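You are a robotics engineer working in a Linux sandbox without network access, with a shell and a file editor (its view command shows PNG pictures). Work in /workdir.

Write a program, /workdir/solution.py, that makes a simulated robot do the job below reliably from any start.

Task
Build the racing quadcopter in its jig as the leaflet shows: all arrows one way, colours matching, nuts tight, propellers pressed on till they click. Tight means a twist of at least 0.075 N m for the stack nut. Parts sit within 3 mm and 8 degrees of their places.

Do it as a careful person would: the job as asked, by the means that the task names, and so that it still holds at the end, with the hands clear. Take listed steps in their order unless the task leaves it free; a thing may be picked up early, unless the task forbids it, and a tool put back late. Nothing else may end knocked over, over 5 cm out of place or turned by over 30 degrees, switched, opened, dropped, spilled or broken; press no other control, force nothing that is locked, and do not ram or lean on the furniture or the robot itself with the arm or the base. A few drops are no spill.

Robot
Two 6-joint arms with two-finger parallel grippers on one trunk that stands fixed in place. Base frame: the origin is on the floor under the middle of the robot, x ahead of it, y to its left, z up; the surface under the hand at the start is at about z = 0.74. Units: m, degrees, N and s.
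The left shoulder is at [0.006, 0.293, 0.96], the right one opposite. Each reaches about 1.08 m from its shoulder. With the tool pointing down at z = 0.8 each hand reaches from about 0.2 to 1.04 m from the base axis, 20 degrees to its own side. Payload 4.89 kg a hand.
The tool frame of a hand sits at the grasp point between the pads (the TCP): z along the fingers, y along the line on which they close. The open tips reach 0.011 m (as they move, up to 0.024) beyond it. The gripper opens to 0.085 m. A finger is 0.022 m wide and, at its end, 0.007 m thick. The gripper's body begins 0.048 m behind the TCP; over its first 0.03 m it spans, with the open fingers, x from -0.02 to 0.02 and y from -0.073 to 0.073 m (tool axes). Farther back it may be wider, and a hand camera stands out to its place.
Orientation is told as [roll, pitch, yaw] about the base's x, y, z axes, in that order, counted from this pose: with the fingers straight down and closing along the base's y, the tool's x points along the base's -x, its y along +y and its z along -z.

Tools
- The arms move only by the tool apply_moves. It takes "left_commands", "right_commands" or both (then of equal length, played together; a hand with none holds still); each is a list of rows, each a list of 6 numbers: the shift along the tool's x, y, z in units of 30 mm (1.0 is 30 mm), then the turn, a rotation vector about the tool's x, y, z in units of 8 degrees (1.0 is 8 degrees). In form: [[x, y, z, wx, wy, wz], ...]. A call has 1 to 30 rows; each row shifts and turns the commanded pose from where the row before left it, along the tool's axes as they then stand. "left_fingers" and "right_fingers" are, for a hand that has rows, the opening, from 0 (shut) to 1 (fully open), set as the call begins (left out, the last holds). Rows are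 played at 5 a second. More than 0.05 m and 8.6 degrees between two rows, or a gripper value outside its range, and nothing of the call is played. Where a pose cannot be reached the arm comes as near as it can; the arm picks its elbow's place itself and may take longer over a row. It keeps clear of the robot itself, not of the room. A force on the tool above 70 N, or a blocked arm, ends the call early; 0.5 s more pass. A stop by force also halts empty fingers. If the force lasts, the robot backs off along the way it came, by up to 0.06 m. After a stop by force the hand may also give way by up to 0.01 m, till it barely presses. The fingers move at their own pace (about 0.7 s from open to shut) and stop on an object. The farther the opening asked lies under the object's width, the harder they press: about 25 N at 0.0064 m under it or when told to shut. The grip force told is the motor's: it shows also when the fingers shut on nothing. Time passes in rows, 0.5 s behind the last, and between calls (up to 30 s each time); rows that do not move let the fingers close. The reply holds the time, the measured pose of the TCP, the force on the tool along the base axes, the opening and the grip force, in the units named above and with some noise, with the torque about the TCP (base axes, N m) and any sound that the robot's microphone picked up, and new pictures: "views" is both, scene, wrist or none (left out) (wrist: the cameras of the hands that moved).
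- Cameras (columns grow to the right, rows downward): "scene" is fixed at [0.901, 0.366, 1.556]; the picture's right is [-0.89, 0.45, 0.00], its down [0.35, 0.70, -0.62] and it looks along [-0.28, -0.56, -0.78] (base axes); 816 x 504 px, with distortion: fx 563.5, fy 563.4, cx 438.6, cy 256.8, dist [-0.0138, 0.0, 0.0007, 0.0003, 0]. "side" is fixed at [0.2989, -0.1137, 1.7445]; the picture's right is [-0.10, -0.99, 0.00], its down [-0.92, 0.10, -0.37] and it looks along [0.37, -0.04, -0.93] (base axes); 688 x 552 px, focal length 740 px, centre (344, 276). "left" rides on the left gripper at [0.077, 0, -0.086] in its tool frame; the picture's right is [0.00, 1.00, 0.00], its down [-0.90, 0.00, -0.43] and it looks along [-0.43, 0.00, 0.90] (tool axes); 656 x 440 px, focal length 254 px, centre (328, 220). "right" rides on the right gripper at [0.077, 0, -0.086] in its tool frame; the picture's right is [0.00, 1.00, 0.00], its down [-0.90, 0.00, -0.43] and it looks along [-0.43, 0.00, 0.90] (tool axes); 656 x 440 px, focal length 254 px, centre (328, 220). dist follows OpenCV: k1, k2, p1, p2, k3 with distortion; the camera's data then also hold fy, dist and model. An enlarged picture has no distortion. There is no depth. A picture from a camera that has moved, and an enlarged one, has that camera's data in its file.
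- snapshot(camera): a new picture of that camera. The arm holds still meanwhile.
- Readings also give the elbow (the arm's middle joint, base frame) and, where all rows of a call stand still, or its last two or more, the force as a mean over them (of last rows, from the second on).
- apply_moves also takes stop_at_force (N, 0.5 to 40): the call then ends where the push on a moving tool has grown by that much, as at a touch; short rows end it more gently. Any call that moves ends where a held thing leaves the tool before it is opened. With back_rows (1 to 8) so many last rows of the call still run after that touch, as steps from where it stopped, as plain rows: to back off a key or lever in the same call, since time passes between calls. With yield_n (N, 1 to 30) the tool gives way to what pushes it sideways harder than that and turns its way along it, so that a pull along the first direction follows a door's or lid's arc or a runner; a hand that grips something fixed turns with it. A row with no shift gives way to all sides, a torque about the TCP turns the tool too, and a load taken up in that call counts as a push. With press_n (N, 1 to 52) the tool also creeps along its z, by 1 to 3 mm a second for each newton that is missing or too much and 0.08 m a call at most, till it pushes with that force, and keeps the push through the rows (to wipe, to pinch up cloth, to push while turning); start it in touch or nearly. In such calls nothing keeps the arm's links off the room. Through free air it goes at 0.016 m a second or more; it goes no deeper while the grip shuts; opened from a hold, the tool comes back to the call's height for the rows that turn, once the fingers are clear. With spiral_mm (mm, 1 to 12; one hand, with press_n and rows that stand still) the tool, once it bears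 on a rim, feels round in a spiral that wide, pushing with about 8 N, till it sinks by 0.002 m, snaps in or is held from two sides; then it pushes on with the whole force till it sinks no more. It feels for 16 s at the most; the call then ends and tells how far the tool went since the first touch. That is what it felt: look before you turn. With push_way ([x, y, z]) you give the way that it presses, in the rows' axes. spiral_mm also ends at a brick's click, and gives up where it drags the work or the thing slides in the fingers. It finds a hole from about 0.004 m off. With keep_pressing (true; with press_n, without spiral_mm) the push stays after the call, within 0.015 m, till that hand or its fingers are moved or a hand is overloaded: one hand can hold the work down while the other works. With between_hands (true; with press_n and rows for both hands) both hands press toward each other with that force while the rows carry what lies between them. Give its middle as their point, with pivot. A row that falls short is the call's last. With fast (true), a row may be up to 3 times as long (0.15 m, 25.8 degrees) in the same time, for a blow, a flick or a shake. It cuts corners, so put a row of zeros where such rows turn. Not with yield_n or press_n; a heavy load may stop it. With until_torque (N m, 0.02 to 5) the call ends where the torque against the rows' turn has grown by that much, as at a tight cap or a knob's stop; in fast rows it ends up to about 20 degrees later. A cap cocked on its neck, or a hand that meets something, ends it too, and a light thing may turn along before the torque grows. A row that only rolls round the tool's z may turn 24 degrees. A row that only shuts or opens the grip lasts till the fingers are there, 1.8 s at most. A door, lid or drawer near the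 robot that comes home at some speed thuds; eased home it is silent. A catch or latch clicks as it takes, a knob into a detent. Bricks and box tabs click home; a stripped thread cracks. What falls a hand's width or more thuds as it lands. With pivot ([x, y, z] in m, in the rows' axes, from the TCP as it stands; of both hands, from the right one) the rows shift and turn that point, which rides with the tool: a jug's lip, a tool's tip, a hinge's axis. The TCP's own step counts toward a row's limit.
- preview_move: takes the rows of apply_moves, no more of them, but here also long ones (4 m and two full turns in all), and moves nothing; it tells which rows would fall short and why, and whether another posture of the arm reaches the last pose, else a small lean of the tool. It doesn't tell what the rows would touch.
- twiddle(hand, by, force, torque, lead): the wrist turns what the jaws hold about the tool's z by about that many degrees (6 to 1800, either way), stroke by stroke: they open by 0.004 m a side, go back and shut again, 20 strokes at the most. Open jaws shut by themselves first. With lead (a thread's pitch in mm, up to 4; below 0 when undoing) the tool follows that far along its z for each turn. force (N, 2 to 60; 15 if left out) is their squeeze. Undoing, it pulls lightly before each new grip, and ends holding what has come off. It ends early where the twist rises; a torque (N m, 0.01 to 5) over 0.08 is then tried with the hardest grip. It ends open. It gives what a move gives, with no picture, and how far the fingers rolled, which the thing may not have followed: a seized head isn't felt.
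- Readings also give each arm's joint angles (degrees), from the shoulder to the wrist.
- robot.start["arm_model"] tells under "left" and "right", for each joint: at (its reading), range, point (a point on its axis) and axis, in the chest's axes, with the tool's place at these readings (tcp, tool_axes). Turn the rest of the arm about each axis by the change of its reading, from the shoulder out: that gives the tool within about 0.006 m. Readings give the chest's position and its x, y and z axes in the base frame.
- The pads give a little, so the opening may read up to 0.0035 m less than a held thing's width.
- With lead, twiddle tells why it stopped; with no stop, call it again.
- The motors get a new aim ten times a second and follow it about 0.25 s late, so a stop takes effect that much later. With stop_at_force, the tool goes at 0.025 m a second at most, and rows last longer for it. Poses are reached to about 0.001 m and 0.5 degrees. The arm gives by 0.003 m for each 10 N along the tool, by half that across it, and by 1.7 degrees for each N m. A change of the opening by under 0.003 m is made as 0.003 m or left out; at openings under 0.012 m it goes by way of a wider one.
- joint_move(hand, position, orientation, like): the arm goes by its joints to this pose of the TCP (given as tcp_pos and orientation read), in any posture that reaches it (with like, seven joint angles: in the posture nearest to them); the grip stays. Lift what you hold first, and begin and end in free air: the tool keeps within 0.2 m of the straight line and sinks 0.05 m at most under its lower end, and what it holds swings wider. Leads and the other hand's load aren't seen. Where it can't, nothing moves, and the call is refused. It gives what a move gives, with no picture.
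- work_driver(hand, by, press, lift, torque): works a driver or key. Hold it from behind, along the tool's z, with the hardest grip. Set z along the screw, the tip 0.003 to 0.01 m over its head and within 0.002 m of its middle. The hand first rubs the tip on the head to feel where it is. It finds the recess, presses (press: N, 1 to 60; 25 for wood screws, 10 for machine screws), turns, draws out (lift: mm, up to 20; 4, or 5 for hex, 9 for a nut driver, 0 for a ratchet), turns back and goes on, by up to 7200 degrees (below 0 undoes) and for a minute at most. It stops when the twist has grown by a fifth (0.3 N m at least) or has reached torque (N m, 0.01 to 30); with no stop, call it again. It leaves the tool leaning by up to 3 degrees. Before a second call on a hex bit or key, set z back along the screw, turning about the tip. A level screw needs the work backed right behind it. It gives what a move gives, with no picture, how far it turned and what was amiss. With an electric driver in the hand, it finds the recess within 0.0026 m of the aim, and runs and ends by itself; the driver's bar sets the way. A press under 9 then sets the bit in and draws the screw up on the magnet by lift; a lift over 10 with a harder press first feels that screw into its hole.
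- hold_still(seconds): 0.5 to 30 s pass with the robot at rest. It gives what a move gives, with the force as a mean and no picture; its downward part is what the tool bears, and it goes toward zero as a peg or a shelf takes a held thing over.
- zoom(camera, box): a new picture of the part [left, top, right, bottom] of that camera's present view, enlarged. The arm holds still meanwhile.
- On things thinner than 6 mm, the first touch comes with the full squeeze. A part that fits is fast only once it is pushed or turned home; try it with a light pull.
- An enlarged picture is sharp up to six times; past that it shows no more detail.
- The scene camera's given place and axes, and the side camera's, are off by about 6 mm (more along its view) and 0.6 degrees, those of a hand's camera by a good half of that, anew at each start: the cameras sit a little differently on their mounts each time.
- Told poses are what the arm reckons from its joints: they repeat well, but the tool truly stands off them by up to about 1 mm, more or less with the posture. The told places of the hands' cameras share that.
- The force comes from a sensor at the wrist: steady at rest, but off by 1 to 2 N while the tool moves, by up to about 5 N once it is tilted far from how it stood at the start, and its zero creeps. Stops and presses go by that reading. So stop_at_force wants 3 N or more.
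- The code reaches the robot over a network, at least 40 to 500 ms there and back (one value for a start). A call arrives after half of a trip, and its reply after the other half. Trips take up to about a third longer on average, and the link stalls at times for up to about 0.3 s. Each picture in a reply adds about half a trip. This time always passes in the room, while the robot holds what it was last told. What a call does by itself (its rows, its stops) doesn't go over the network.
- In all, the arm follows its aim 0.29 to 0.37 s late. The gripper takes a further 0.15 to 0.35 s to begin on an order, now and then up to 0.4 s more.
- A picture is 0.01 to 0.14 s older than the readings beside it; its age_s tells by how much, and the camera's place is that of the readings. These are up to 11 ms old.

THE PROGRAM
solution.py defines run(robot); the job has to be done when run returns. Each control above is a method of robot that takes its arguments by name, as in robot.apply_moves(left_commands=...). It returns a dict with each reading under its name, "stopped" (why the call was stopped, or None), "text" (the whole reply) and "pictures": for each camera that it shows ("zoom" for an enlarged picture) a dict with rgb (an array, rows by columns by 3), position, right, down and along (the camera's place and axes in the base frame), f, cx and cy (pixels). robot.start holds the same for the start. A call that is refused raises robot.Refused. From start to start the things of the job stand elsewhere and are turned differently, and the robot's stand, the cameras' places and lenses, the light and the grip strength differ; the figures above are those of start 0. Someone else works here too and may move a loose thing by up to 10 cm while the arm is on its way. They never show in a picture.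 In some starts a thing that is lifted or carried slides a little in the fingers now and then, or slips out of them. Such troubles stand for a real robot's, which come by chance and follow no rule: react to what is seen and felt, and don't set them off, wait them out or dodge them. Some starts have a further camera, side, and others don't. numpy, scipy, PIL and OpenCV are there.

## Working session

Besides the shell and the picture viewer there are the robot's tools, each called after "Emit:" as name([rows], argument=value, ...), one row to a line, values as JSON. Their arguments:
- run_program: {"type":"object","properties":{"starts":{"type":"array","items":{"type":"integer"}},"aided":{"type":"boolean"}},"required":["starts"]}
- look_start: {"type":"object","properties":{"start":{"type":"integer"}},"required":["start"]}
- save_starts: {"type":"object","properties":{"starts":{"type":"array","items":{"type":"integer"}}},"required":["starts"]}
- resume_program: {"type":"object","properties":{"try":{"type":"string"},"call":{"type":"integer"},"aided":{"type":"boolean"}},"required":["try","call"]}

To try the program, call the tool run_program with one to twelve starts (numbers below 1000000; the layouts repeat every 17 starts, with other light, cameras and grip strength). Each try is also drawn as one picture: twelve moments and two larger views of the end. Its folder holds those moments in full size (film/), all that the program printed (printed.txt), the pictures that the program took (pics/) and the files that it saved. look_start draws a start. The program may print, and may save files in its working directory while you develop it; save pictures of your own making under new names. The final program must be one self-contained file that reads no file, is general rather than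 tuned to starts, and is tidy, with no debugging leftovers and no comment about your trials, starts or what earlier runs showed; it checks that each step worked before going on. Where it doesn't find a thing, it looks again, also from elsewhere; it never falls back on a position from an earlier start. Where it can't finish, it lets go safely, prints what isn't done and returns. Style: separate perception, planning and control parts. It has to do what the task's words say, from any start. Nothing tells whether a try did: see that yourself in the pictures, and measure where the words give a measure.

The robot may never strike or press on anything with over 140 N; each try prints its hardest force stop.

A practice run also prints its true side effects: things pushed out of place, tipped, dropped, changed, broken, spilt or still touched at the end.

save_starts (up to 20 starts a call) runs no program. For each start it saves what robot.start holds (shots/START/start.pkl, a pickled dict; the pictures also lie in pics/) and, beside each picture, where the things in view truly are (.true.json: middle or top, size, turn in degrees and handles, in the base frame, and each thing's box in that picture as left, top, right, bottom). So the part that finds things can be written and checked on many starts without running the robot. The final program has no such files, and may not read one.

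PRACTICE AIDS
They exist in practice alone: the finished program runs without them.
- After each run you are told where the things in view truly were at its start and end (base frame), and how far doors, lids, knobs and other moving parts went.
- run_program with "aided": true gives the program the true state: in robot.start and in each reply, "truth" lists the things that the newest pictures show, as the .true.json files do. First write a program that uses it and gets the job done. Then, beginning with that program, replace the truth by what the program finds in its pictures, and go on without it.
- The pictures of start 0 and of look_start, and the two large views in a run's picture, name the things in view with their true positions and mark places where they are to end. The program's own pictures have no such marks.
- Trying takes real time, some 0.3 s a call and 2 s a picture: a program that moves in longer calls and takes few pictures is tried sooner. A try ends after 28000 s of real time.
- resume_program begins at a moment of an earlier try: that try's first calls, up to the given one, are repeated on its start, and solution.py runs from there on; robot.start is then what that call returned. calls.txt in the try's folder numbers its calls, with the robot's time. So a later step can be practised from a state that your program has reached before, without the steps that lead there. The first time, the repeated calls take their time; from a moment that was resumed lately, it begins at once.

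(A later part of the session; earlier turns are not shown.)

View /tmp/m.png

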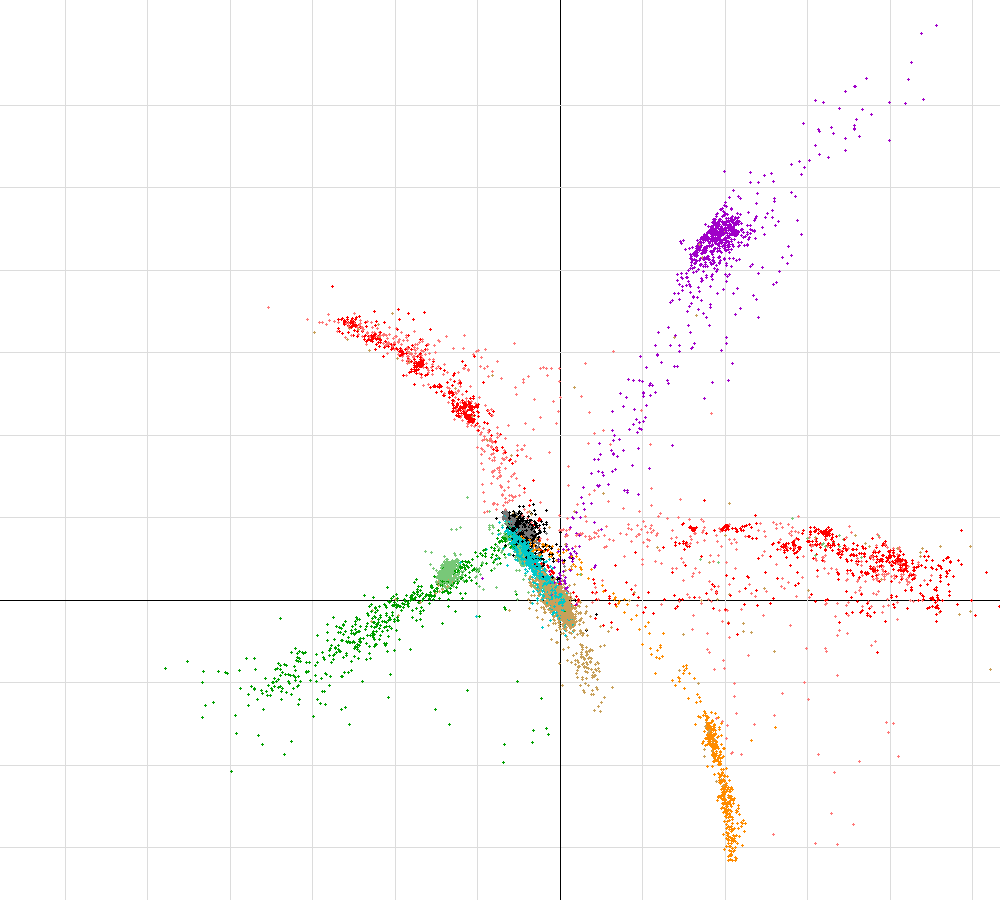

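```bash
cd /workdir; wc -l src/*.py dev/*.py; cat src/00_head.py src/10_geometry.py src/15_robot.py
```

```text
   12 src/00_head.py
   61 src/10_geometry.py
   93 src/15_robot.py
   86 src/20_outline.py
  165 src/25_parts.py
  149 src/30_edges.py
   41 src/35_measure.py
  105 src/60_hand.py
    8 dev/build.py
   76 dev/dv.py
   19 dev/e1.py
   17 dev/e10.py
   33 dev/e11.py
   50 dev/e2.py
   55 dev/e3.py
   10 dev/e4.py
   15 dev/e5.py
    9 dev/e6.py
   18 dev/e7.py
   25 dev/e8.py
   19 dev/e9.py
   49 dev/ex.py
   36 dev/exp_base.py
   24 dev/g1.py
   39 dev/g2.py
   22 dev/g3.py
   41 dev/lib.py
   20 dev/trace.py
 1297 total
"""Builds the racing quadcopter in its jig, step by step as the leaflet shows.

The hand cameras are calibrated on the jig and survey the table. The right hand fits every
part; a part that it cannot take as it lies is first moved to a free spot by either hand.
Parts are found by fitting their outlines to the edges in the pictures.
"""
import math
from collections import namedtuple

import cv2
import numpy as np
from scipy.spatial.transform import Rotation
# ======================================================================================
# Geometry: poses are 4 x 4 matrices, lengths are in mm and angles in degrees
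# ======================================================================================

def pose(x=0.0, y=0.0, z=0.0, yaw=0.0):
    c, s = math.cos(math.radians(yaw)), math.sin(math.radians(yaw))
    return np.array([[c, -s, 0, x], [s, c, 0, y], [0, 0, 1, z], [0, 0, 0, 1.0]])


def nudge(step):
    """The pose of a shift (first three numbers) and a rotation vector (last three)."""
    result = np.eye(4)
    result[:3, :3] = cv2.Rodrigues(np.radians(np.asarray(step[3:], float)))[0]
    result[:3, 3] = step[:3]
    return result


def step_of(frame):
    """The inverse of nudge."""
    turn = Rotation.from_matrix(frame[:3, :3]).as_rotvec(degrees=True)
    return np.concatenate([frame[:3, 3], turn])


def inverse(frame):
    result = np.eye(4)
    result[:3, :3] = frame[:3, :3].T
    result[:3, 3] = -frame[:3, :3].T @ frame[:3, 3]
    return result


def apply(frame, points):
    return np.asarray(points, float) @ frame[:3, :3].T + frame[:3, 3]


def yaw_of(frame):
    return math.degrees(math.atan2(frame[1, 0] - frame[0, 1], frame[0, 0] + frame[1, 1]))


def tilt_of(frame):
    return math.degrees(math.acos(np.clip(frame[2, 2], -1, 1)))


def wrap(angle):
    return (angle + 180.0) % 360.0 - 180.0


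def raised(frame, height):
    return pose(z=height) @ frame


def levelled(frame, z):
    return pose(frame[0, 3], frame[1, 3], z, yaw_of(frame))


def apart(a, b):
    """The level distance between two poses."""
    return float(np.hypot(*(a[:2, 3] - b[:2, 3])))


def unit(vectors):
    return vectors / np.maximum(np.linalg.norm(vectors, axis=-1, keepdims=True), 1e-9)
# ======================================================================================
# The robot's shape
# ======================================================================================

FULL_OPENING = 85.0
MOST_ROWS = 30
ROW_UNITS = np.array([-1 / 30, 1 / 30, -1 / 30, -1 / 8, 1 / 8, -1 / 8])
PICTURE_SIZE = np.array([656, 440])
FOCAL_LENGTH = 253.8
CAMERA = np.array([[0.0, 0.9026, 0.4305, -76.75], [1.0, 0.0, 0.0, 0.0],
                   [0.0, 0.4305, -0.9026, 86.4], [0.0, 0.0, 0.0, 1.0]])


def tip_depth(opening):
    """How far the finger tips reach beyond the grasp point."""
    return math.sqrt(57.15 ** 2 - (opening / 2 - 5.0) ** 2) - 32.4


def box(x0, x1, y0, y1, z0, z1):
    low, high = np.array([x0, y0, z0], float), np.array([x1, y1, z1], float)
    return (low + high) / 2, np.abs(high - low) / 2


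def placed_boxes(frame, boxes):
    return [(frame @ pose(*middle), half) for middle, half in boxes]


def finger_boxes(opening, grow=0.0):
    """Boxes round the fingers and their links, in the hand's axes."""
    inner, tip = opening / 2, -tip_depth(opening)
    boxes = []
    for sign in (1, -1):
        boxes += [box(-11, 11, sign * inner, sign * (inner + 6.6), tip, tip + 38),
                  box(-8, 8, sign * (inner + 6), sign * (inner + 13), tip + 6, tip + 38),
                  box(-14, 14, sign * inner, sign * (inner + 32), tip + 39, tip + 62),
                  box(-20, 20, sign * min(inner, 8), sign * max(inner + 32, 66), tip + 62, 100)]
    return [(middle, half + grow) for middle, half in boxes]


BODY_BOXES = [box(-38, 56, -43, 43, 76, 160), box(-104, -38, -17, 17, 78, 140)]


class Arm:
    """What an arm can reach, from the robot's own arm model."""

    ROLL_RANGE = 170.0

    def __init__(self, model, chest):
        points = 1000.0 * (np.array(model["point"]) + chest)
        across = np.array(model["axis"][1])
        tcp = 1000.0 * (np.array(model["tcp"]) + chest)

        def in_plane(vector):
            return float(np.linalg.norm(vector - (vector @ across) * across))

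        self.base = points[0]
        self.offset = float((points[6] - points[0]) @ across)
        self.length = in_plane(points[3] - points[1]) + in_plane(points[4] - points[3])
        self.wrist = in_plane(points[6] - points[5]) / math.sqrt(2.0)
        self.tool = self.wrist + float(np.linalg.norm(tcp - points[6]))

    def heading(self, frame):
        """The way that the arm's plane points while the hand is at frame."""
        x, y, _ = frame[:3, 3] + self.tool * frame[:3, 2] - self.base
        aside = math.asin(np.clip(self.offset / math.hypot(x, y), -1, 1))
        return math.degrees(math.atan2(y, x) - aside)

    def roll(self, frame):
        return wrap(yaw_of(frame) - self.heading(frame))

    def spare(self, frame):
        """How much farther the arm could stretch at this pose; below zero it is out of reach."""
        plane = pose(*self.base, self.heading(frame))
        hand = inverse(plane) @ frame
        wrist = hand[:3, 3] + self.tool * hand[:3, 2] \
            - self.wrist * unit(np.cross([0.0, 1.0, 0.0], hand[:3, 2]))
        stretch = math.hypot(wrist[0], wrist[2])
        return min(self.length - 6.0 - stretch, stretch - 135.0)

    def reaches(self, frame, spare=0.0):
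        return self.spare(frame) > spare and abs(self.roll(frame)) < self.ROLL_RANGE

    def path(self, start, goal, stride):
        """Poses from start to goal, with the wrist rolling the way that its joint allows."""
        def parts(frame):
            lean = frame @ pose(yaw=-yaw_of(frame))
            return np.append(step_of(lean), self.heading(frame) + self.roll(frame))

        a, b = parts(start), parts(goal)
        turn = np.linalg.norm(b[3:6] - a[3:6]) + abs(b[6] - a[6])
        count = max(1, math.ceil(np.linalg.norm(b[:3] - a[:3]) / stride), math.ceil(turn / 8.0))
        between = [a + (b - a) * (index + 1) / count for index in range(count)]
        return [nudge(values[:6]) @ pose(yaw=values[6]) for values in between]
```

```bash
cd /workdir; cat src/20_outline.py src/25_parts.py
```

```text
# ======================================================================================
# Outlines: the edges of a thing that show in a picture
# ======================================================================================

LIGHTER, EITHER, DARKER = 1, 0, -1      # the inside of an edge, against its outside
NEAR, ALWAYS, FAR = 1, 0, -1            # on which side of the thing an edge shows
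FAINT_EDGE = 0.025

Edges = namedtuple("Edges", "points tangents shade side")


def edges_of(points, tangents, shade, side):
    count = len(points)
    return Edges(np.asarray(points, float), unit(np.asarray(tangents, float)),
                 np.full(count, float(shade)), np.full(count, float(side)))


def joined(pieces):
    return Edges(*(np.concatenate(column) for column in zip(*pieces)))


def line(start, end, shade=EITHER, side=ALWAYS, gap=2.0):
    """A straight edge, with the inside on its left."""
    start, end = np.asarray(start, float), np.asarray(end, float)
    count = max(2, round(np.linalg.norm(end - start) / gap))
    points = start + np.outer((np.arange(count) + 1.0) / (count + 1.0), end - start)
    return edges_of(points, np.tile(end - start, (count, 1)), shade, side)


def polygon(corners, z, shade=EITHER, side=ALWAYS, gap=2.0):
    return joined([line((*a, z), (*b, z), shade, side, gap)
                   for a, b in zip(corners, [*corners[1:], corners[0]])])


def rectangle(x0, x1, half_width, z, shade=EITHER, side=ALWAYS, gap=2.0, trim=0.0):
    y = half_width
    ends = [((x0 + trim, -y), (x1 - trim, -y)), ((x1, trim - y), (x1, y - trim)),
            ((x1 - trim, y), (x0 + trim, y)), ((x0, y - trim), (x0, trim - y))]
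    return joined([line((*a, z), (*b, z), shade, side, gap) for a, b in ends])


def arrow(tail, neck, tip, shaft, head, z, shade, gap=1.5):
    return polygon([(tail, -shaft), (neck, -shaft), (neck, -head), (tip, 0), (neck, head),
                    (neck, shaft), (tail, shaft)], z, shade, gap=gap)


def circle(x, y, z, radius, shade=EITHER, side=ALWAYS, count=20):
    turn = (np.arange(count) + 0.5) * 2 * np.pi / count
    c, s, zero = np.cos(turn), np.sin(turn), np.zeros(count)
    return edges_of(np.stack([x + radius * c, y + radius * s, z + zero], 1),
                    np.stack([-s, c, zero], 1), shade, side)


def moved(edges, frame):
    return edges._replace(points=apply(frame, edges.points),
                          tangents=edges.tangents @ frame[:3, :3].T)


def chain(corners, foot, top, gap=2.0):
    """The edges of an upright wall: its foot where it faces the camera, else its top."""
    return joined([line((*a, z), (*b, z), side=side, gap=gap)
                   for a, b in zip(corners, corners[1:]) for z, side in ((foot, NEAR), (top, FAR))])


class Outline:
    """Fixed edges, and upright rods (x, y, radius, foot, top) whose edges move with the view."""

    def __init__(self, pieces, rods=()):
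        self.edges = joined(pieces)
        self.rods = list(rods)

    def seen(self, view, frame, blinds=()):
        """The edges that the view shows of a thing standing at frame."""
        eye = apply(inverse(frame), view.frame[:3, 3])
        pieces = [self.edges]
        for x, y, radius, foot, top in self.rods:
            way = unit(np.array([eye[0] - x, eye[1] - y]))
            dx, dy = -way[1] * radius, way[0] * radius
            pieces.append(line((x + dx, y + dy, foot), (x + dx, y + dy, top), gap=1.0))
            pieces.append(line((x - dx, y - dy, top), (x - dx, y - dy, foot), gap=1.0))
        edges = joined(pieces)
        outward = np.cross(edges.tangents, [0.0, 0.0, 1.0])
        facing = (unit(eye - edges.points) * outward).sum(1)
        keep = (edges.side == ALWAYS) | (facing * edges.side > 0.05)
        keep &= view.shows(apply(frame, edges.points), blinds)
        return Edges(*(column[keep] for column in edges))
# ======================================================================================
# The kit: each thing's outline, its solids and how it is held, with z = 0 on its underside
# ======================================================================================

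CORNERS = [(1, 1), (1, -1), (-1, -1), (-1, 1)]
SCREWS = [(20.0 * a, 20.0 * b) for a, b in CORNERS]
SCREW_TOP = 52.6
JIG_BED = 21.4
MOTOR_AT, MOTOR_TOP, SHAFT_TOP = 110.3, 22.9, 30.3

# An upright prism: a box of half sizes a and b round (x, y), grown by radius.
Solid = namedtuple("Solid", "x y a b radius foot top")
# The pads close across width at x, with their tips at one of the heights; turns are the
# hand's yaws against the part, and gaps how much wider the fingers come, best first.
Grip = namedtuple("Grip", "x width heights turns gaps")
Kind = namedtuple("Kind", "name colour outline solids symmetry grip")


def block(x0, x1, half_width, foot, top):
    return Solid((x0 + x1) / 2, 0.0, (x1 - x0) / 2, half_width, 0.0, foot, top)


def drum(x, y, radius, foot, top):
    return Solid(x, y, 0.0, 0.0, radius, foot, top)


def board(foot, top):
    return Solid(0.0, 0.0, 23.0, 23.0, 4.0, foot, top)


def patch(x, y, a, b, z, shade, gap=2.0):
    return moved(rectangle(-a, a, b, z, shade, gap=gap), pose(x, y))


def board_rim(foot, top):
    return joined([moved(chain([(27, -23), (27, 23)], foot, top), pose(yaw=turn))
                   for turn in (0, 90, 180, 270)])


def jig_kind():
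    pieces = [arrow(61.1, 80.9, 97.5, 4.9, 13.3, 9.0, LIGHTER)]
    for turn in (0, 180):
        pieces += [moved(line((*a, JIG_BED), (*b, JIG_BED), LIGHTER), pose(yaw=turn))
                   for a, b in (((11, -31.1), (56.2, -31.1)), ((56.2, -31.1), (56.2, -11)),
                                ((56.2, 11), (56.2, 31.1)), ((56.2, 31.1), (11, 31.1)))]
    solids = [block(-100, 100, 100, 0, 9), block(-56.2, 56.2, 31.1, 9, JIG_BED)]
    for a, b in CORNERS:
        pieces += [circle(78.1 * a, 78.1 * b, 24.1, 11.8, side=FAR, count=30),
                   circle(78.1 * a, 78.1 * b, 9.0, 11.8, side=NEAR, count=30)]
        solids.append(drum(78.1 * a, 78.1 * b, 12, 9, 24.1))
    solids += [Solid(54.3 * sign, 0, 1.8, 8.5, 0, JIG_BED, 27) for sign in (1, -1)]
    solids += [Solid(0, 29.3 * sign, 8.5, 1.8, 0, JIG_BED, 27) for sign in (1, -1)]
    return Kind("jig", "jig", Outline(pieces), solids, 360, None)


def bottom_plate_kind():
    rim = [[(-25, -27), (25, -27)], [(27, -25), (27, -15)], [(28, -13.8), (40, -12.8)]]
    pieces = [moved(chain(corners, 0.0, 2.6), pose(yaw=turn)) for corners in rim for turn in (0, 180)]
    pieces += [moved(chain([(27, 15), (27, 25)], 0.0, 2.6), pose(yaw=turn)) for turn in (0, 180)]
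    pieces += [chain([(-28, 13.8), (-51, 12)], 0.0, 2.6), chain([(-52, 11), (-52, -11)], 0.0, 2.6),
               arrow(32.0, 39.8, 46.5, 2.0, 5.4, 25.2, LIGHTER, gap=1.0),
               rectangle(30.2, 47.4, 10.2, 25.0, side=FAR, trim=2.0),
               rectangle(-47.9, -32.9, 7.8, 11.1, side=FAR, trim=2.0)]
    pieces += [circle(x, y, SCREW_TOP, 1.45, side=FAR, count=12) for x, y in SCREWS]
    rods = [(x, y, 2.2, 8.0, 50.0) for x, y in SCREWS]
    solids = [block(-27, 27, 27, 0, 2.6), block(-52, 52, 13, 0, 2.6), block(29.5, 48, 10.6, 2.6, 25.2),
              block(48, 55, 6.5, 8, 21), block(-48, -32.5, 8, 2.6, 11.2),
              *(drum(x, y, 2.2, 2.6, SCREW_TOP) for x, y in SCREWS)]
    return Kind("bottom plate", "orange", Outline(pieces, rods), solids, 360,
                Grip(39.0, 21.0, (9.0, 13.0), (0, 180), (14.0, 8.0)))


def motor_face():
    marks = [moved(patch(9.3, 0, 1.96, 1.96, MOTOR_TOP, EITHER, gap=1.0), pose(MOTOR_AT, 0, 0, turn))
             for turn in range(0, 360, 60)]
    return joined([*marks, circle(MOTOR_AT, 0, MOTOR_TOP, 13.1, side=FAR, count=48)])


def motor_arm_kind(colour):
    foot = circle(MOTOR_AT, 0, 0.0, 14.8, side=NEAR, count=48)
    pieces = [circle(12.7, 0, 4.7, 2.5), circle(28.3, 0, 4.7, 2.5), motor_face(),
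              chain([(92, 7.5), (9.3, 7.5), (1.8, 0), (9.3, -7.5), (92, -7.5)], 0.0, 4.7),
              rectangle(41.2, 49.0, 6.3, 8.1, LIGHTER, gap=1.2),
              Edges(*(column[foot.points[:, 0] > 99] for column in foot))]
    solids = [block(4, 100, 7.5, 0, 4.7), block(41, 49, 6.3, 4.7, 8.1),
              drum(MOTOR_AT, 0, 14.8, 0, MOTOR_TOP), drum(MOTOR_AT, 0, 2, MOTOR_TOP, SHAFT_TOP)]
    return Kind(f"{colour} motor arm", colour, Outline(pieces), solids, 360,
                Grip(78.0, 15.0, (0.8,), (0, 180), (12.0, 6.0)))


def speed_controller_kind():
    pieces = [circle(x, y, 8.0, 2.72, DARKER) for x, y in SCREWS]
    pieces += [arrow(-9.0, 5.35, 17.0, 3.4, 9.4, 8.0, DARKER),
               rectangle(-27.1, 27.1, 27.1, 8.0, side=FAR, trim=4.0)]
    pieces += [patch(0, y, 13.05, 0.55, 8.0, DARKER, gap=4.0) for y in (-24.05, -18.05, 18.05, 24.05)]
    return Kind("speed controller", "grey", Outline(pieces), [board(0, 8)], 360,
                Grip(0.0, 54.0, (1.5,), (0, 180, 90, -90), (10.0, 5.0)))


def flight_controller_kind():
    pieces = [circle(x, y, 2.0, 2.77) for x, y in SCREWS]
    pieces += [arrow(-9.7, 0.8, 9.7, 2.64, 7.2, 11.7, LIGHTER, gap=1.0), board_rim(0.0, 2.0)]
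    return Kind("flight controller", "green", Outline(pieces),
                [board(0, 2), block(-12, 12, 12, 2, 11.7), block(-28.5, -23, 4.5, 2, 5.2)], 360,
                Grip(0.0, 24.0, (4.0,), (0, 180, 90, -90), (10.0, 6.0)))


def top_plate_kind():
    pieces = [circle(x, y, 15.1, 2.7, DARKER) for x, y in SCREWS]
    pieces += [arrow(-14.1, 1.4, 14.3, 3.78, 10.3, 15.1, LIGHTER),
               rectangle(-27.05, 27.05, 27.05, 15.1, side=FAR, trim=4.0)]
    return Kind("top plate", "orange", Outline(pieces), [board(0, 15.1)], 360,
                Grip(0.0, 54.0, (6.0, 10.5), (0, 180, 90, -90), (10.0, 5.0)))


ANY_TURN = tuple(range(-180, 180, 15))


def sleeve_kind():
    pieces = [circle(0, 0, 12.0, 2.75, DARKER, count=32), circle(0, 0, 11.9, 6.05, side=FAR, count=32),
              circle(0, 0, 0.1, 6.15, side=NEAR, count=24)]
    return Kind("spacer sleeve", "white", Outline(pieces, [(0, 0, 6.2, 1.0, 11.0)]),
                [drum(0, 0, 6.2, 0, 12)], 0, Grip(0.0, 12.4, (3.0,), ANY_TURN, (12.0, 6.0)))


def nut_kind():
    pieces = [circle(0, 0, 13.0, 2.73, DARKER, count=32), circle(0, 0, 13.0, 7.62, side=FAR, count=40),
              circle(0, 0, 2.8, 7.8, side=NEAR, count=24)]
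    return Kind("stack nut", "purple", Outline(pieces, [(0, 0, 7.83, 4.0, 11.0)]),
                [drum(0, 0, 7.9, 0, 13)], 0, Grip(0.0, 15.7, (4.0,), ANY_TURN, (12.0, 6.0)))


def propeller_kind(colour, twist):
    blade = [(10, 3.55, 2.8), (16, 4.95, 3.05), (24, 7.2, 3.55), (32, 7.65, 3.3), (40, 7.2, 2.7),
             (48, 5.85, 1.85), (54, 3.95, 1.15), (57, 1.6, 0.5)]
    rim = [(x, -y, 6.2 - twist * z) for x, y, z in blade] \
        + [(x, y, 6.2 + twist * z) for x, y, z in reversed(blade)]
    pieces = [moved(line(a, b), pose(yaw=turn)) for a, b in zip(rim, rim[1:]) for turn in (0, 180)]
    pieces.append(circle(0, 0, 12.4, 7.9, count=48))
    solids = [drum(0, 0, 8, 0, 12.4), Solid(0, 0, 50, 0.5, 7, 2.5, 10)]
    return Kind(f"{colour} propeller", colour, Outline(pieces), solids, 180,
                Grip(0.0, 15.9, (3.0,), (0, 180), (12.0, 6.0)))


JIG = jig_kind()
BOTTOM_PLATE = bottom_plate_kind()
MOTOR_ARM = {colour: motor_arm_kind(colour) for colour in ("red", "blue")}
SPEED_CONTROLLER = speed_controller_kind()
SLEEVE = sleeve_kind()
FLIGHT_CONTROLLER = flight_controller_kind()
TOP_PLATE = top_plate_kind()
NUT = nut_kind()
PROPELLER = {"red": propeller_kind("red", 1), "blue": propeller_kind("blue", -1)}


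def blinds_of(kind, frame):
    """The thing's solids as boxes that hide what lies behind them."""
    return [(frame @ pose(s.x, s.y, (s.foot + s.top) / 2),
             np.array([s.a + s.radius, s.b + s.radius, (s.top - s.foot) / 2])) for s in kind.solids]


def extent_of(kind, frame, margin=0.0):
    """The corners of the thing's solids, grown sideways by the margin."""
    return apply(frame, [(s.x + i * (s.a + s.radius + margin), s.y + j * (s.b + s.radius + margin), z)
                         for s in kind.solids for i, j in CORNERS for z in (s.foot, s.top)])
```

```bash
cd /workdir; cat src/30_edges.py src/35_measure.py src/60_hand.py
```

```text
# ======================================================================================
# Perception: pictures, and fitting the parts' outlines to the edges in them
# ======================================================================================

class View:
    """A picture with its camera's pose and the boxes (the fingers) that hide things in it."""

    def __init__(self, picture, grasp_point, correction, opening):
        left, _, right = np.linalg.svd(
            np.stack([picture["right"], picture["down"], picture["along"]], axis=1))
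        self.hand = pose(*grasp_point)
        self.hand[:3, :3] = left @ right @ CAMERA[:3, :3].T
        self.frame = self.hand @ CAMERA @ correction
        self.blinds = placed_boxes(self.hand, finger_boxes(opening + 1.0, grow=1.0))
        self.rgb = np.asarray(picture["rgb"])
        self.f = float(picture["f"])
        self.centre = np.array([picture["cx"] - 0.5, picture["cy"] - 0.5])
        self._blurred = {}

    def blurred(self, sigma):
        sigma = 0.7 * 2.0 ** max(0, round(math.log2(sigma / 0.7)))
        if sigma not in self._blurred:
            self._blurred[sigma] = cv2.GaussianBlur(self.rgb.astype(np.float32), (0, 0), sigma)
        return self._blurred[sigma]

    def pixels(self, in_camera):
        return self.centre + self.f * in_camera[..., :2] / np.maximum(in_camera[..., 2:], 1.0)

    def project(self, points):
        return self.pixels(apply(inverse(self.frame), points))

    def on_level(self, pixels, z):
        """Where the rays through these pixels meet the level z."""
        flat = (np.asarray(pixels, float) - self.centre) / self.f
        rays = np.concatenate([flat, np.ones_like(flat[..., :1])], -1) @ self.frame[:3, :3].T
        eye = self.frame[:3, 3]
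        return eye + rays * ((z - eye[2]) / np.minimum(rays[..., 2:], -1e-3))

    def density(self, point):
        """Pixels for each mm at this point."""
        return self.f / max(apply(inverse(self.frame), point)[2], 1.0)

    def shows(self, points, blinds=(), border=3.0):
        height, width = self.rgb.shape[:2]
        uv = self.project(points)
        shown = ((uv > border) & (uv < [width - 1 - border, height - 1 - border])).all(-1)
        for frame, half in (*self.blinds, *blinds):
            local = inverse(frame)
            eye = apply(local, self.frame[:3, 3])
            rays = apply(local, points) - eye
            rays[np.abs(rays) < 1e-6] = 1e-6
            first, second = (-half - eye) / rays, (half - eye) / rays
            enter = np.minimum(first, second).max(-1)
            leave = np.maximum(first, second).min(-1)
            shown &= ~((enter < leave) & (enter < 1.0) & (leave > 0.0))
        return shown

    def sample(self, pixels, sigma=0.7):
        flat = np.asarray(pixels, np.float32).reshape(-1, 2)
        rows = -(-len(flat) // 1024)
        grid = np.zeros((rows * 1024, 2), np.float32)
        grid[:len(flat)] = flat
        colours = cv2.remap(self.blurred(sigma), grid.reshape(rows, 1024, 2), None,
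                            cv2.INTER_LINEAR, borderMode=cv2.BORDER_REPLICATE)
        return colours.reshape(-1, 3)[:len(flat)].reshape(*np.shape(pixels)[:-1], 3)


def edge_strength(inner, outer, shade):
    """The contrast between the colours on an edge's two sides; shade tells the lighter side."""
    level = 0.5 * (inner + outer).mean(-1) + 25.0
    change = (inner - outer) / level[..., None]
    light = change.mean(-1)
    tint = inner / (inner.mean(-1, keepdims=True) + 12.0) \
        - outer / (outer.mean(-1, keepdims=True) + 12.0)
    strength = np.sqrt(light ** 2 + 0.5 * (tint ** 2).sum(-1))
    return np.where(light * shade < 0, 0.0, strength)


def seek_edges(view, pixels, normals, shade, reach):
    """For each pixel, how far along its normal the best edge lies, and how strong that is."""
    step = max(0.75, reach / 7.0)
    count = max(3, math.ceil(reach / step))
    offsets = step * np.arange(-count - 2, count + 3)
    tangents = normals[:, ::-1] * [1, -1]
    line = pixels[:, None] + offsets[None, :, None] * normals[:, None]
    profile = sum(view.sample(line + along * step * tangents[:, None], step)
                  for along in (-3.0, -1.5, 0.0, 1.5, 3.0)) / 5.0
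    strength = edge_strength(profile[:, :-2], profile[:, 2:], shade[:, None])
    before, middle, after = strength[:, :-2], strength[:, 1:-1], strength[:, 2:]
    offsets = offsets[2:-2]
    merit = np.sqrt(middle) * (1.0 - 0.5 * (offsets / offsets[-1]) ** 2)
    best = np.where((middle >= before) & (middle >= after), merit, 0.0).argmax(1)
    rows = np.arange(len(pixels))
    a, b, c = before[rows, best], middle[rows, best], after[rows, best]
    peak = (b >= a) & (b >= c)
    between = np.where(peak, 0.5 * (c - a) / np.maximum(2 * b - a - c, 1e-6), 0.0)
    return offsets[best] + step * between, np.where(peak, b, 0.0)


def image_edges(view, edges, frame):
    """The pixels and outward normals of edges that stand at frame in the camera's axes."""
    points = apply(frame, edges.points)
    pixels = view.pixels(points)
    tangents = unit(view.pixels(points + 0.1 * edges.tangents @ frame[:3, :3].T) - pixels)
    return pixels, tangents[:, ::-1] * [-1, 1]


Sighting = namedtuple("Sighting", "view outline blinds")


def fit_edges(sightings, frames, spread, reaches):
    """Finds the parameters with which each sighting's outline lies on its picture's edges.

    frames(parameters) gives each outline's pose in its camera's axes. The parameters are
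    expected within spread of zero; reaches are the widths of the search, round by round (mm).
    Returns the parameters, their deviations, and the share of the outlines that met an edge."""
    spread = np.asarray(spread, float)
    values = np.zeros(len(spread))
    deviation, share = spread, 0.0
    for reach in reaches:
        now = frames(values)
        varied = [frames(values + 1e-3 * row) for row in np.eye(len(values))]
        slopes, gaps, trust, fine = [], [], [], []
        for index, (view, outline, blinds) in enumerate(sightings):
            edges = outline.seen(view, view.frame @ now[index], blinds)
            if len(edges.points) < 4:
                continue
            pixels, normals = image_edges(view, edges, now[index])
            density = view.f / np.median(apply(now[index], edges.points)[:, 2])
            gap, strength = seek_edges(view, pixels, normals, edges.shade, reach * density)
            slope = [((view.pixels(apply(other[index], edges.points)) - pixels) * normals).sum(1)
                     for other in varied]
            slopes.append(np.stack(slope, 1) / 1e-3 / density)
            gaps.append(gap / density)
            trust.append(np.clip((strength - FAINT_EDGE) / (3 * FAINT_EDGE), 0.0, 1.0))
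            fine.append(np.full(len(gap), max(0.08, 0.5 / density)))
        if not gaps:
            return values, spread, 0.0
        slopes, gaps, trust, fine = map(np.concatenate, (slopes, gaps, trust, fine))
        change = np.zeros(len(values))
        for scale in (0.6, 0.4, 0.25, 0.15, 0.15):
            noise = np.maximum(scale * reach, fine)
            weight = trust / (1.0 + ((gaps - slopes @ change) / noise) ** 2) ** 2 / noise ** 2 / 3
            normal = slopes.T @ (slopes * weight[:, None]) + np.diag(spread ** -2.0)
            change = np.linalg.solve(normal, slopes.T @ (weight * gaps) - values / spread ** 2)
        values = values + change
        deviation = np.sqrt(np.diag(np.linalg.inv(normal)))
        share = float(np.mean((np.abs(gaps - slopes @ change) < 2.2 * fine) & (trust > 0.1)))
    return values, deviation, share
# ======================================================================================
# Perception: measuring a thing's pose, and calibrating a hand's camera
# ======================================================================================

Fit = namedtuple("Fit", "frame share deviation")


def refine(views, outline, frame, spread, reaches, blinds=(), about=(0.0, 0.0, 0.0)):
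    """Fits an outline near frame. spread is how far each of the six nudges may go about a point."""
    free = np.flatnonzero(spread)
    centre = pose(*about)
    starts = [inverse(view.frame) @ frame @ centre for view in views]

    def change(values):
        step = np.zeros(6)
        step[free] = values
        return nudge(step) @ inverse(centre)

    def frames(values):
        step = change(values)
        return [start @ step for start in starts]

    values, deviation, share = fit_edges([Sighting(view, outline, blinds) for view in views],
                                         frames, np.asarray(spread, float)[free], reaches)
    deviations = np.zeros(6)
    deviations[free] = deviation
    return Fit(frame @ centre @ change(values), share, deviations)


def calibrate(views, jig_frame, height_spread):
    """Fits the camera's true place on its hand, and the jig's pose, to several views of the jig."""
    def jig_at(values):
        return jig_frame @ pose(*values[6:])

    def frames(values):
        return [inverse(view.hand @ CAMERA @ nudge(values[:6])) @ jig_at(values) for view in views]

    sightings = [Sighting(view, JIG.outline, ()) for view in views]
    spread = [5, 5, 5, 0.7, 0.7, 0.7, 8, 8, height_spread, 2]
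    values, _, share = fit_edges(sightings, frames, spread, (9, 7, 5, 3, 2, 1.2, 0.8, 0.6))
    return nudge(values[:6]), jig_at(values), share
# ======================================================================================
# Control: moving a hand and taking its pictures
# ======================================================================================

class Trouble(Exception):
    """A step did not work out."""


class Rig:
    """The robot and its latest readings."""

    def __init__(self, robot):
        self.robot = robot
        self.readings = dict(robot.start)
        self.left, self.right = Hand(self, "left"), Hand(self, "right")

    def call(self, name, **arguments):
        try:
            reply = getattr(self.robot, name)(**arguments)
        except self.robot.Refused as refusal:
            raise Trouble(f"{name} was refused: {refusal}") from refusal
        self.readings.update(reply)
        return reply

    def other(self, hand):
        return self.left if hand is self.right else self.right


class Hand:
    """One hand. Its pose has z up along the fingers and its camera on the side of -x."""

    def __init__(self, rig, side):
        self.rig, self.side = rig, side
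        self.arm = Arm(rig.readings["arm_model"][side], rig.readings["chest position"])
        self.aim = self.pose
        self.correction = np.eye(4)

    def reading(self, name):
        return self.rig.readings[f"{self.side}_{name}"]

    @property
    def pose(self):
        result = pose(*(1000.0 * np.asarray(self.reading("tcp_pos"))))
        result[:3, :3] = Rotation.from_euler("xyz", self.reading("orientation"), True).as_matrix()
        return result

    @property
    def width(self):
        return 1000.0 * self.reading("grip_width")

    @property
    def force(self):
        return np.asarray(self.reading("contact_force"), float)

    def play(self, steps, opening=None, **options):
        """Plays steps, given in the hand's axes, as one call."""
        rows = [(np.asarray(step) * ROW_UNITS).tolist() for step in steps]
        options[f"{self.side}_commands"] = rows
        if opening is not None:
            options[f"{self.side}_fingers"] = float(np.clip(opening / FULL_OPENING, 0.0, 1.0))
        reply = self.rig.call("apply_moves", **options)
        for step in steps:
            self.aim = self.aim @ nudge(step)
        if reply["stopped"] or "press_n" in options:
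            self.aim = self.pose
        return reply

    def move(self, *goals, opening=None, stride=40.0, **options):
        """Goes through the goals in straight lines. Returns why it was stopped, or None."""
        steps, last = [], self.aim
        for goal in goals:
            for point in self.arm.path(last, goal, stride):
                steps.append(step_of(inverse(last) @ point))
                last = point
        for first in range(0, len(steps), MOST_ROWS):
            reply = self.play(steps[first:first + MOST_ROWS], opening, **options)
            opening = None
            if reply["stopped"]:
                return reply["stopped"]
        return None

    def set_fingers(self, opening):
        return self.play([np.zeros(6)] * 4, opening)

    def rest(self):
        """Stands still for a moment, which gives a steady force reading."""
        self.rig.call("hold_still", seconds=0.5)
        return self.force

    def look(self, points=None):
        """A picture, enlarged as far as still shows all the points."""
        width, height = PICTURE_SIZE
        box = [0.0, 0.0, float(width), float(height)]
        if points is not None:
            seen = apply(inverse(self.pose @ CAMERA @ self.correction), points)
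            pixels = FOCAL_LENGTH * seen[:, :2] / np.maximum(seen[:, 2:], 10.0) + PICTURE_SIZE / 2
            low, high = np.clip([pixels.min(0), pixels.max(0)], 0, PICTURE_SIZE)
            half = PICTURE_SIZE / 2 * np.clip(((high - low) / PICTURE_SIZE).max(), 1 / 6, 1)
            middle = np.clip((low + high) / 2, half, PICTURE_SIZE - half)
            box = [float(edge) for edge in (*(middle - half), *(middle + half))]
        if box[2] - box[0] > 0.95 * width:
            picture = self.rig.call("snapshot", camera=self.side)["pictures"][self.side]
        else:
            picture = self.rig.call("zoom", camera=self.side, box=box)["pictures"]["zoom"]
        return View(picture, self.pose[:3, 3], self.correction, self.width)
```

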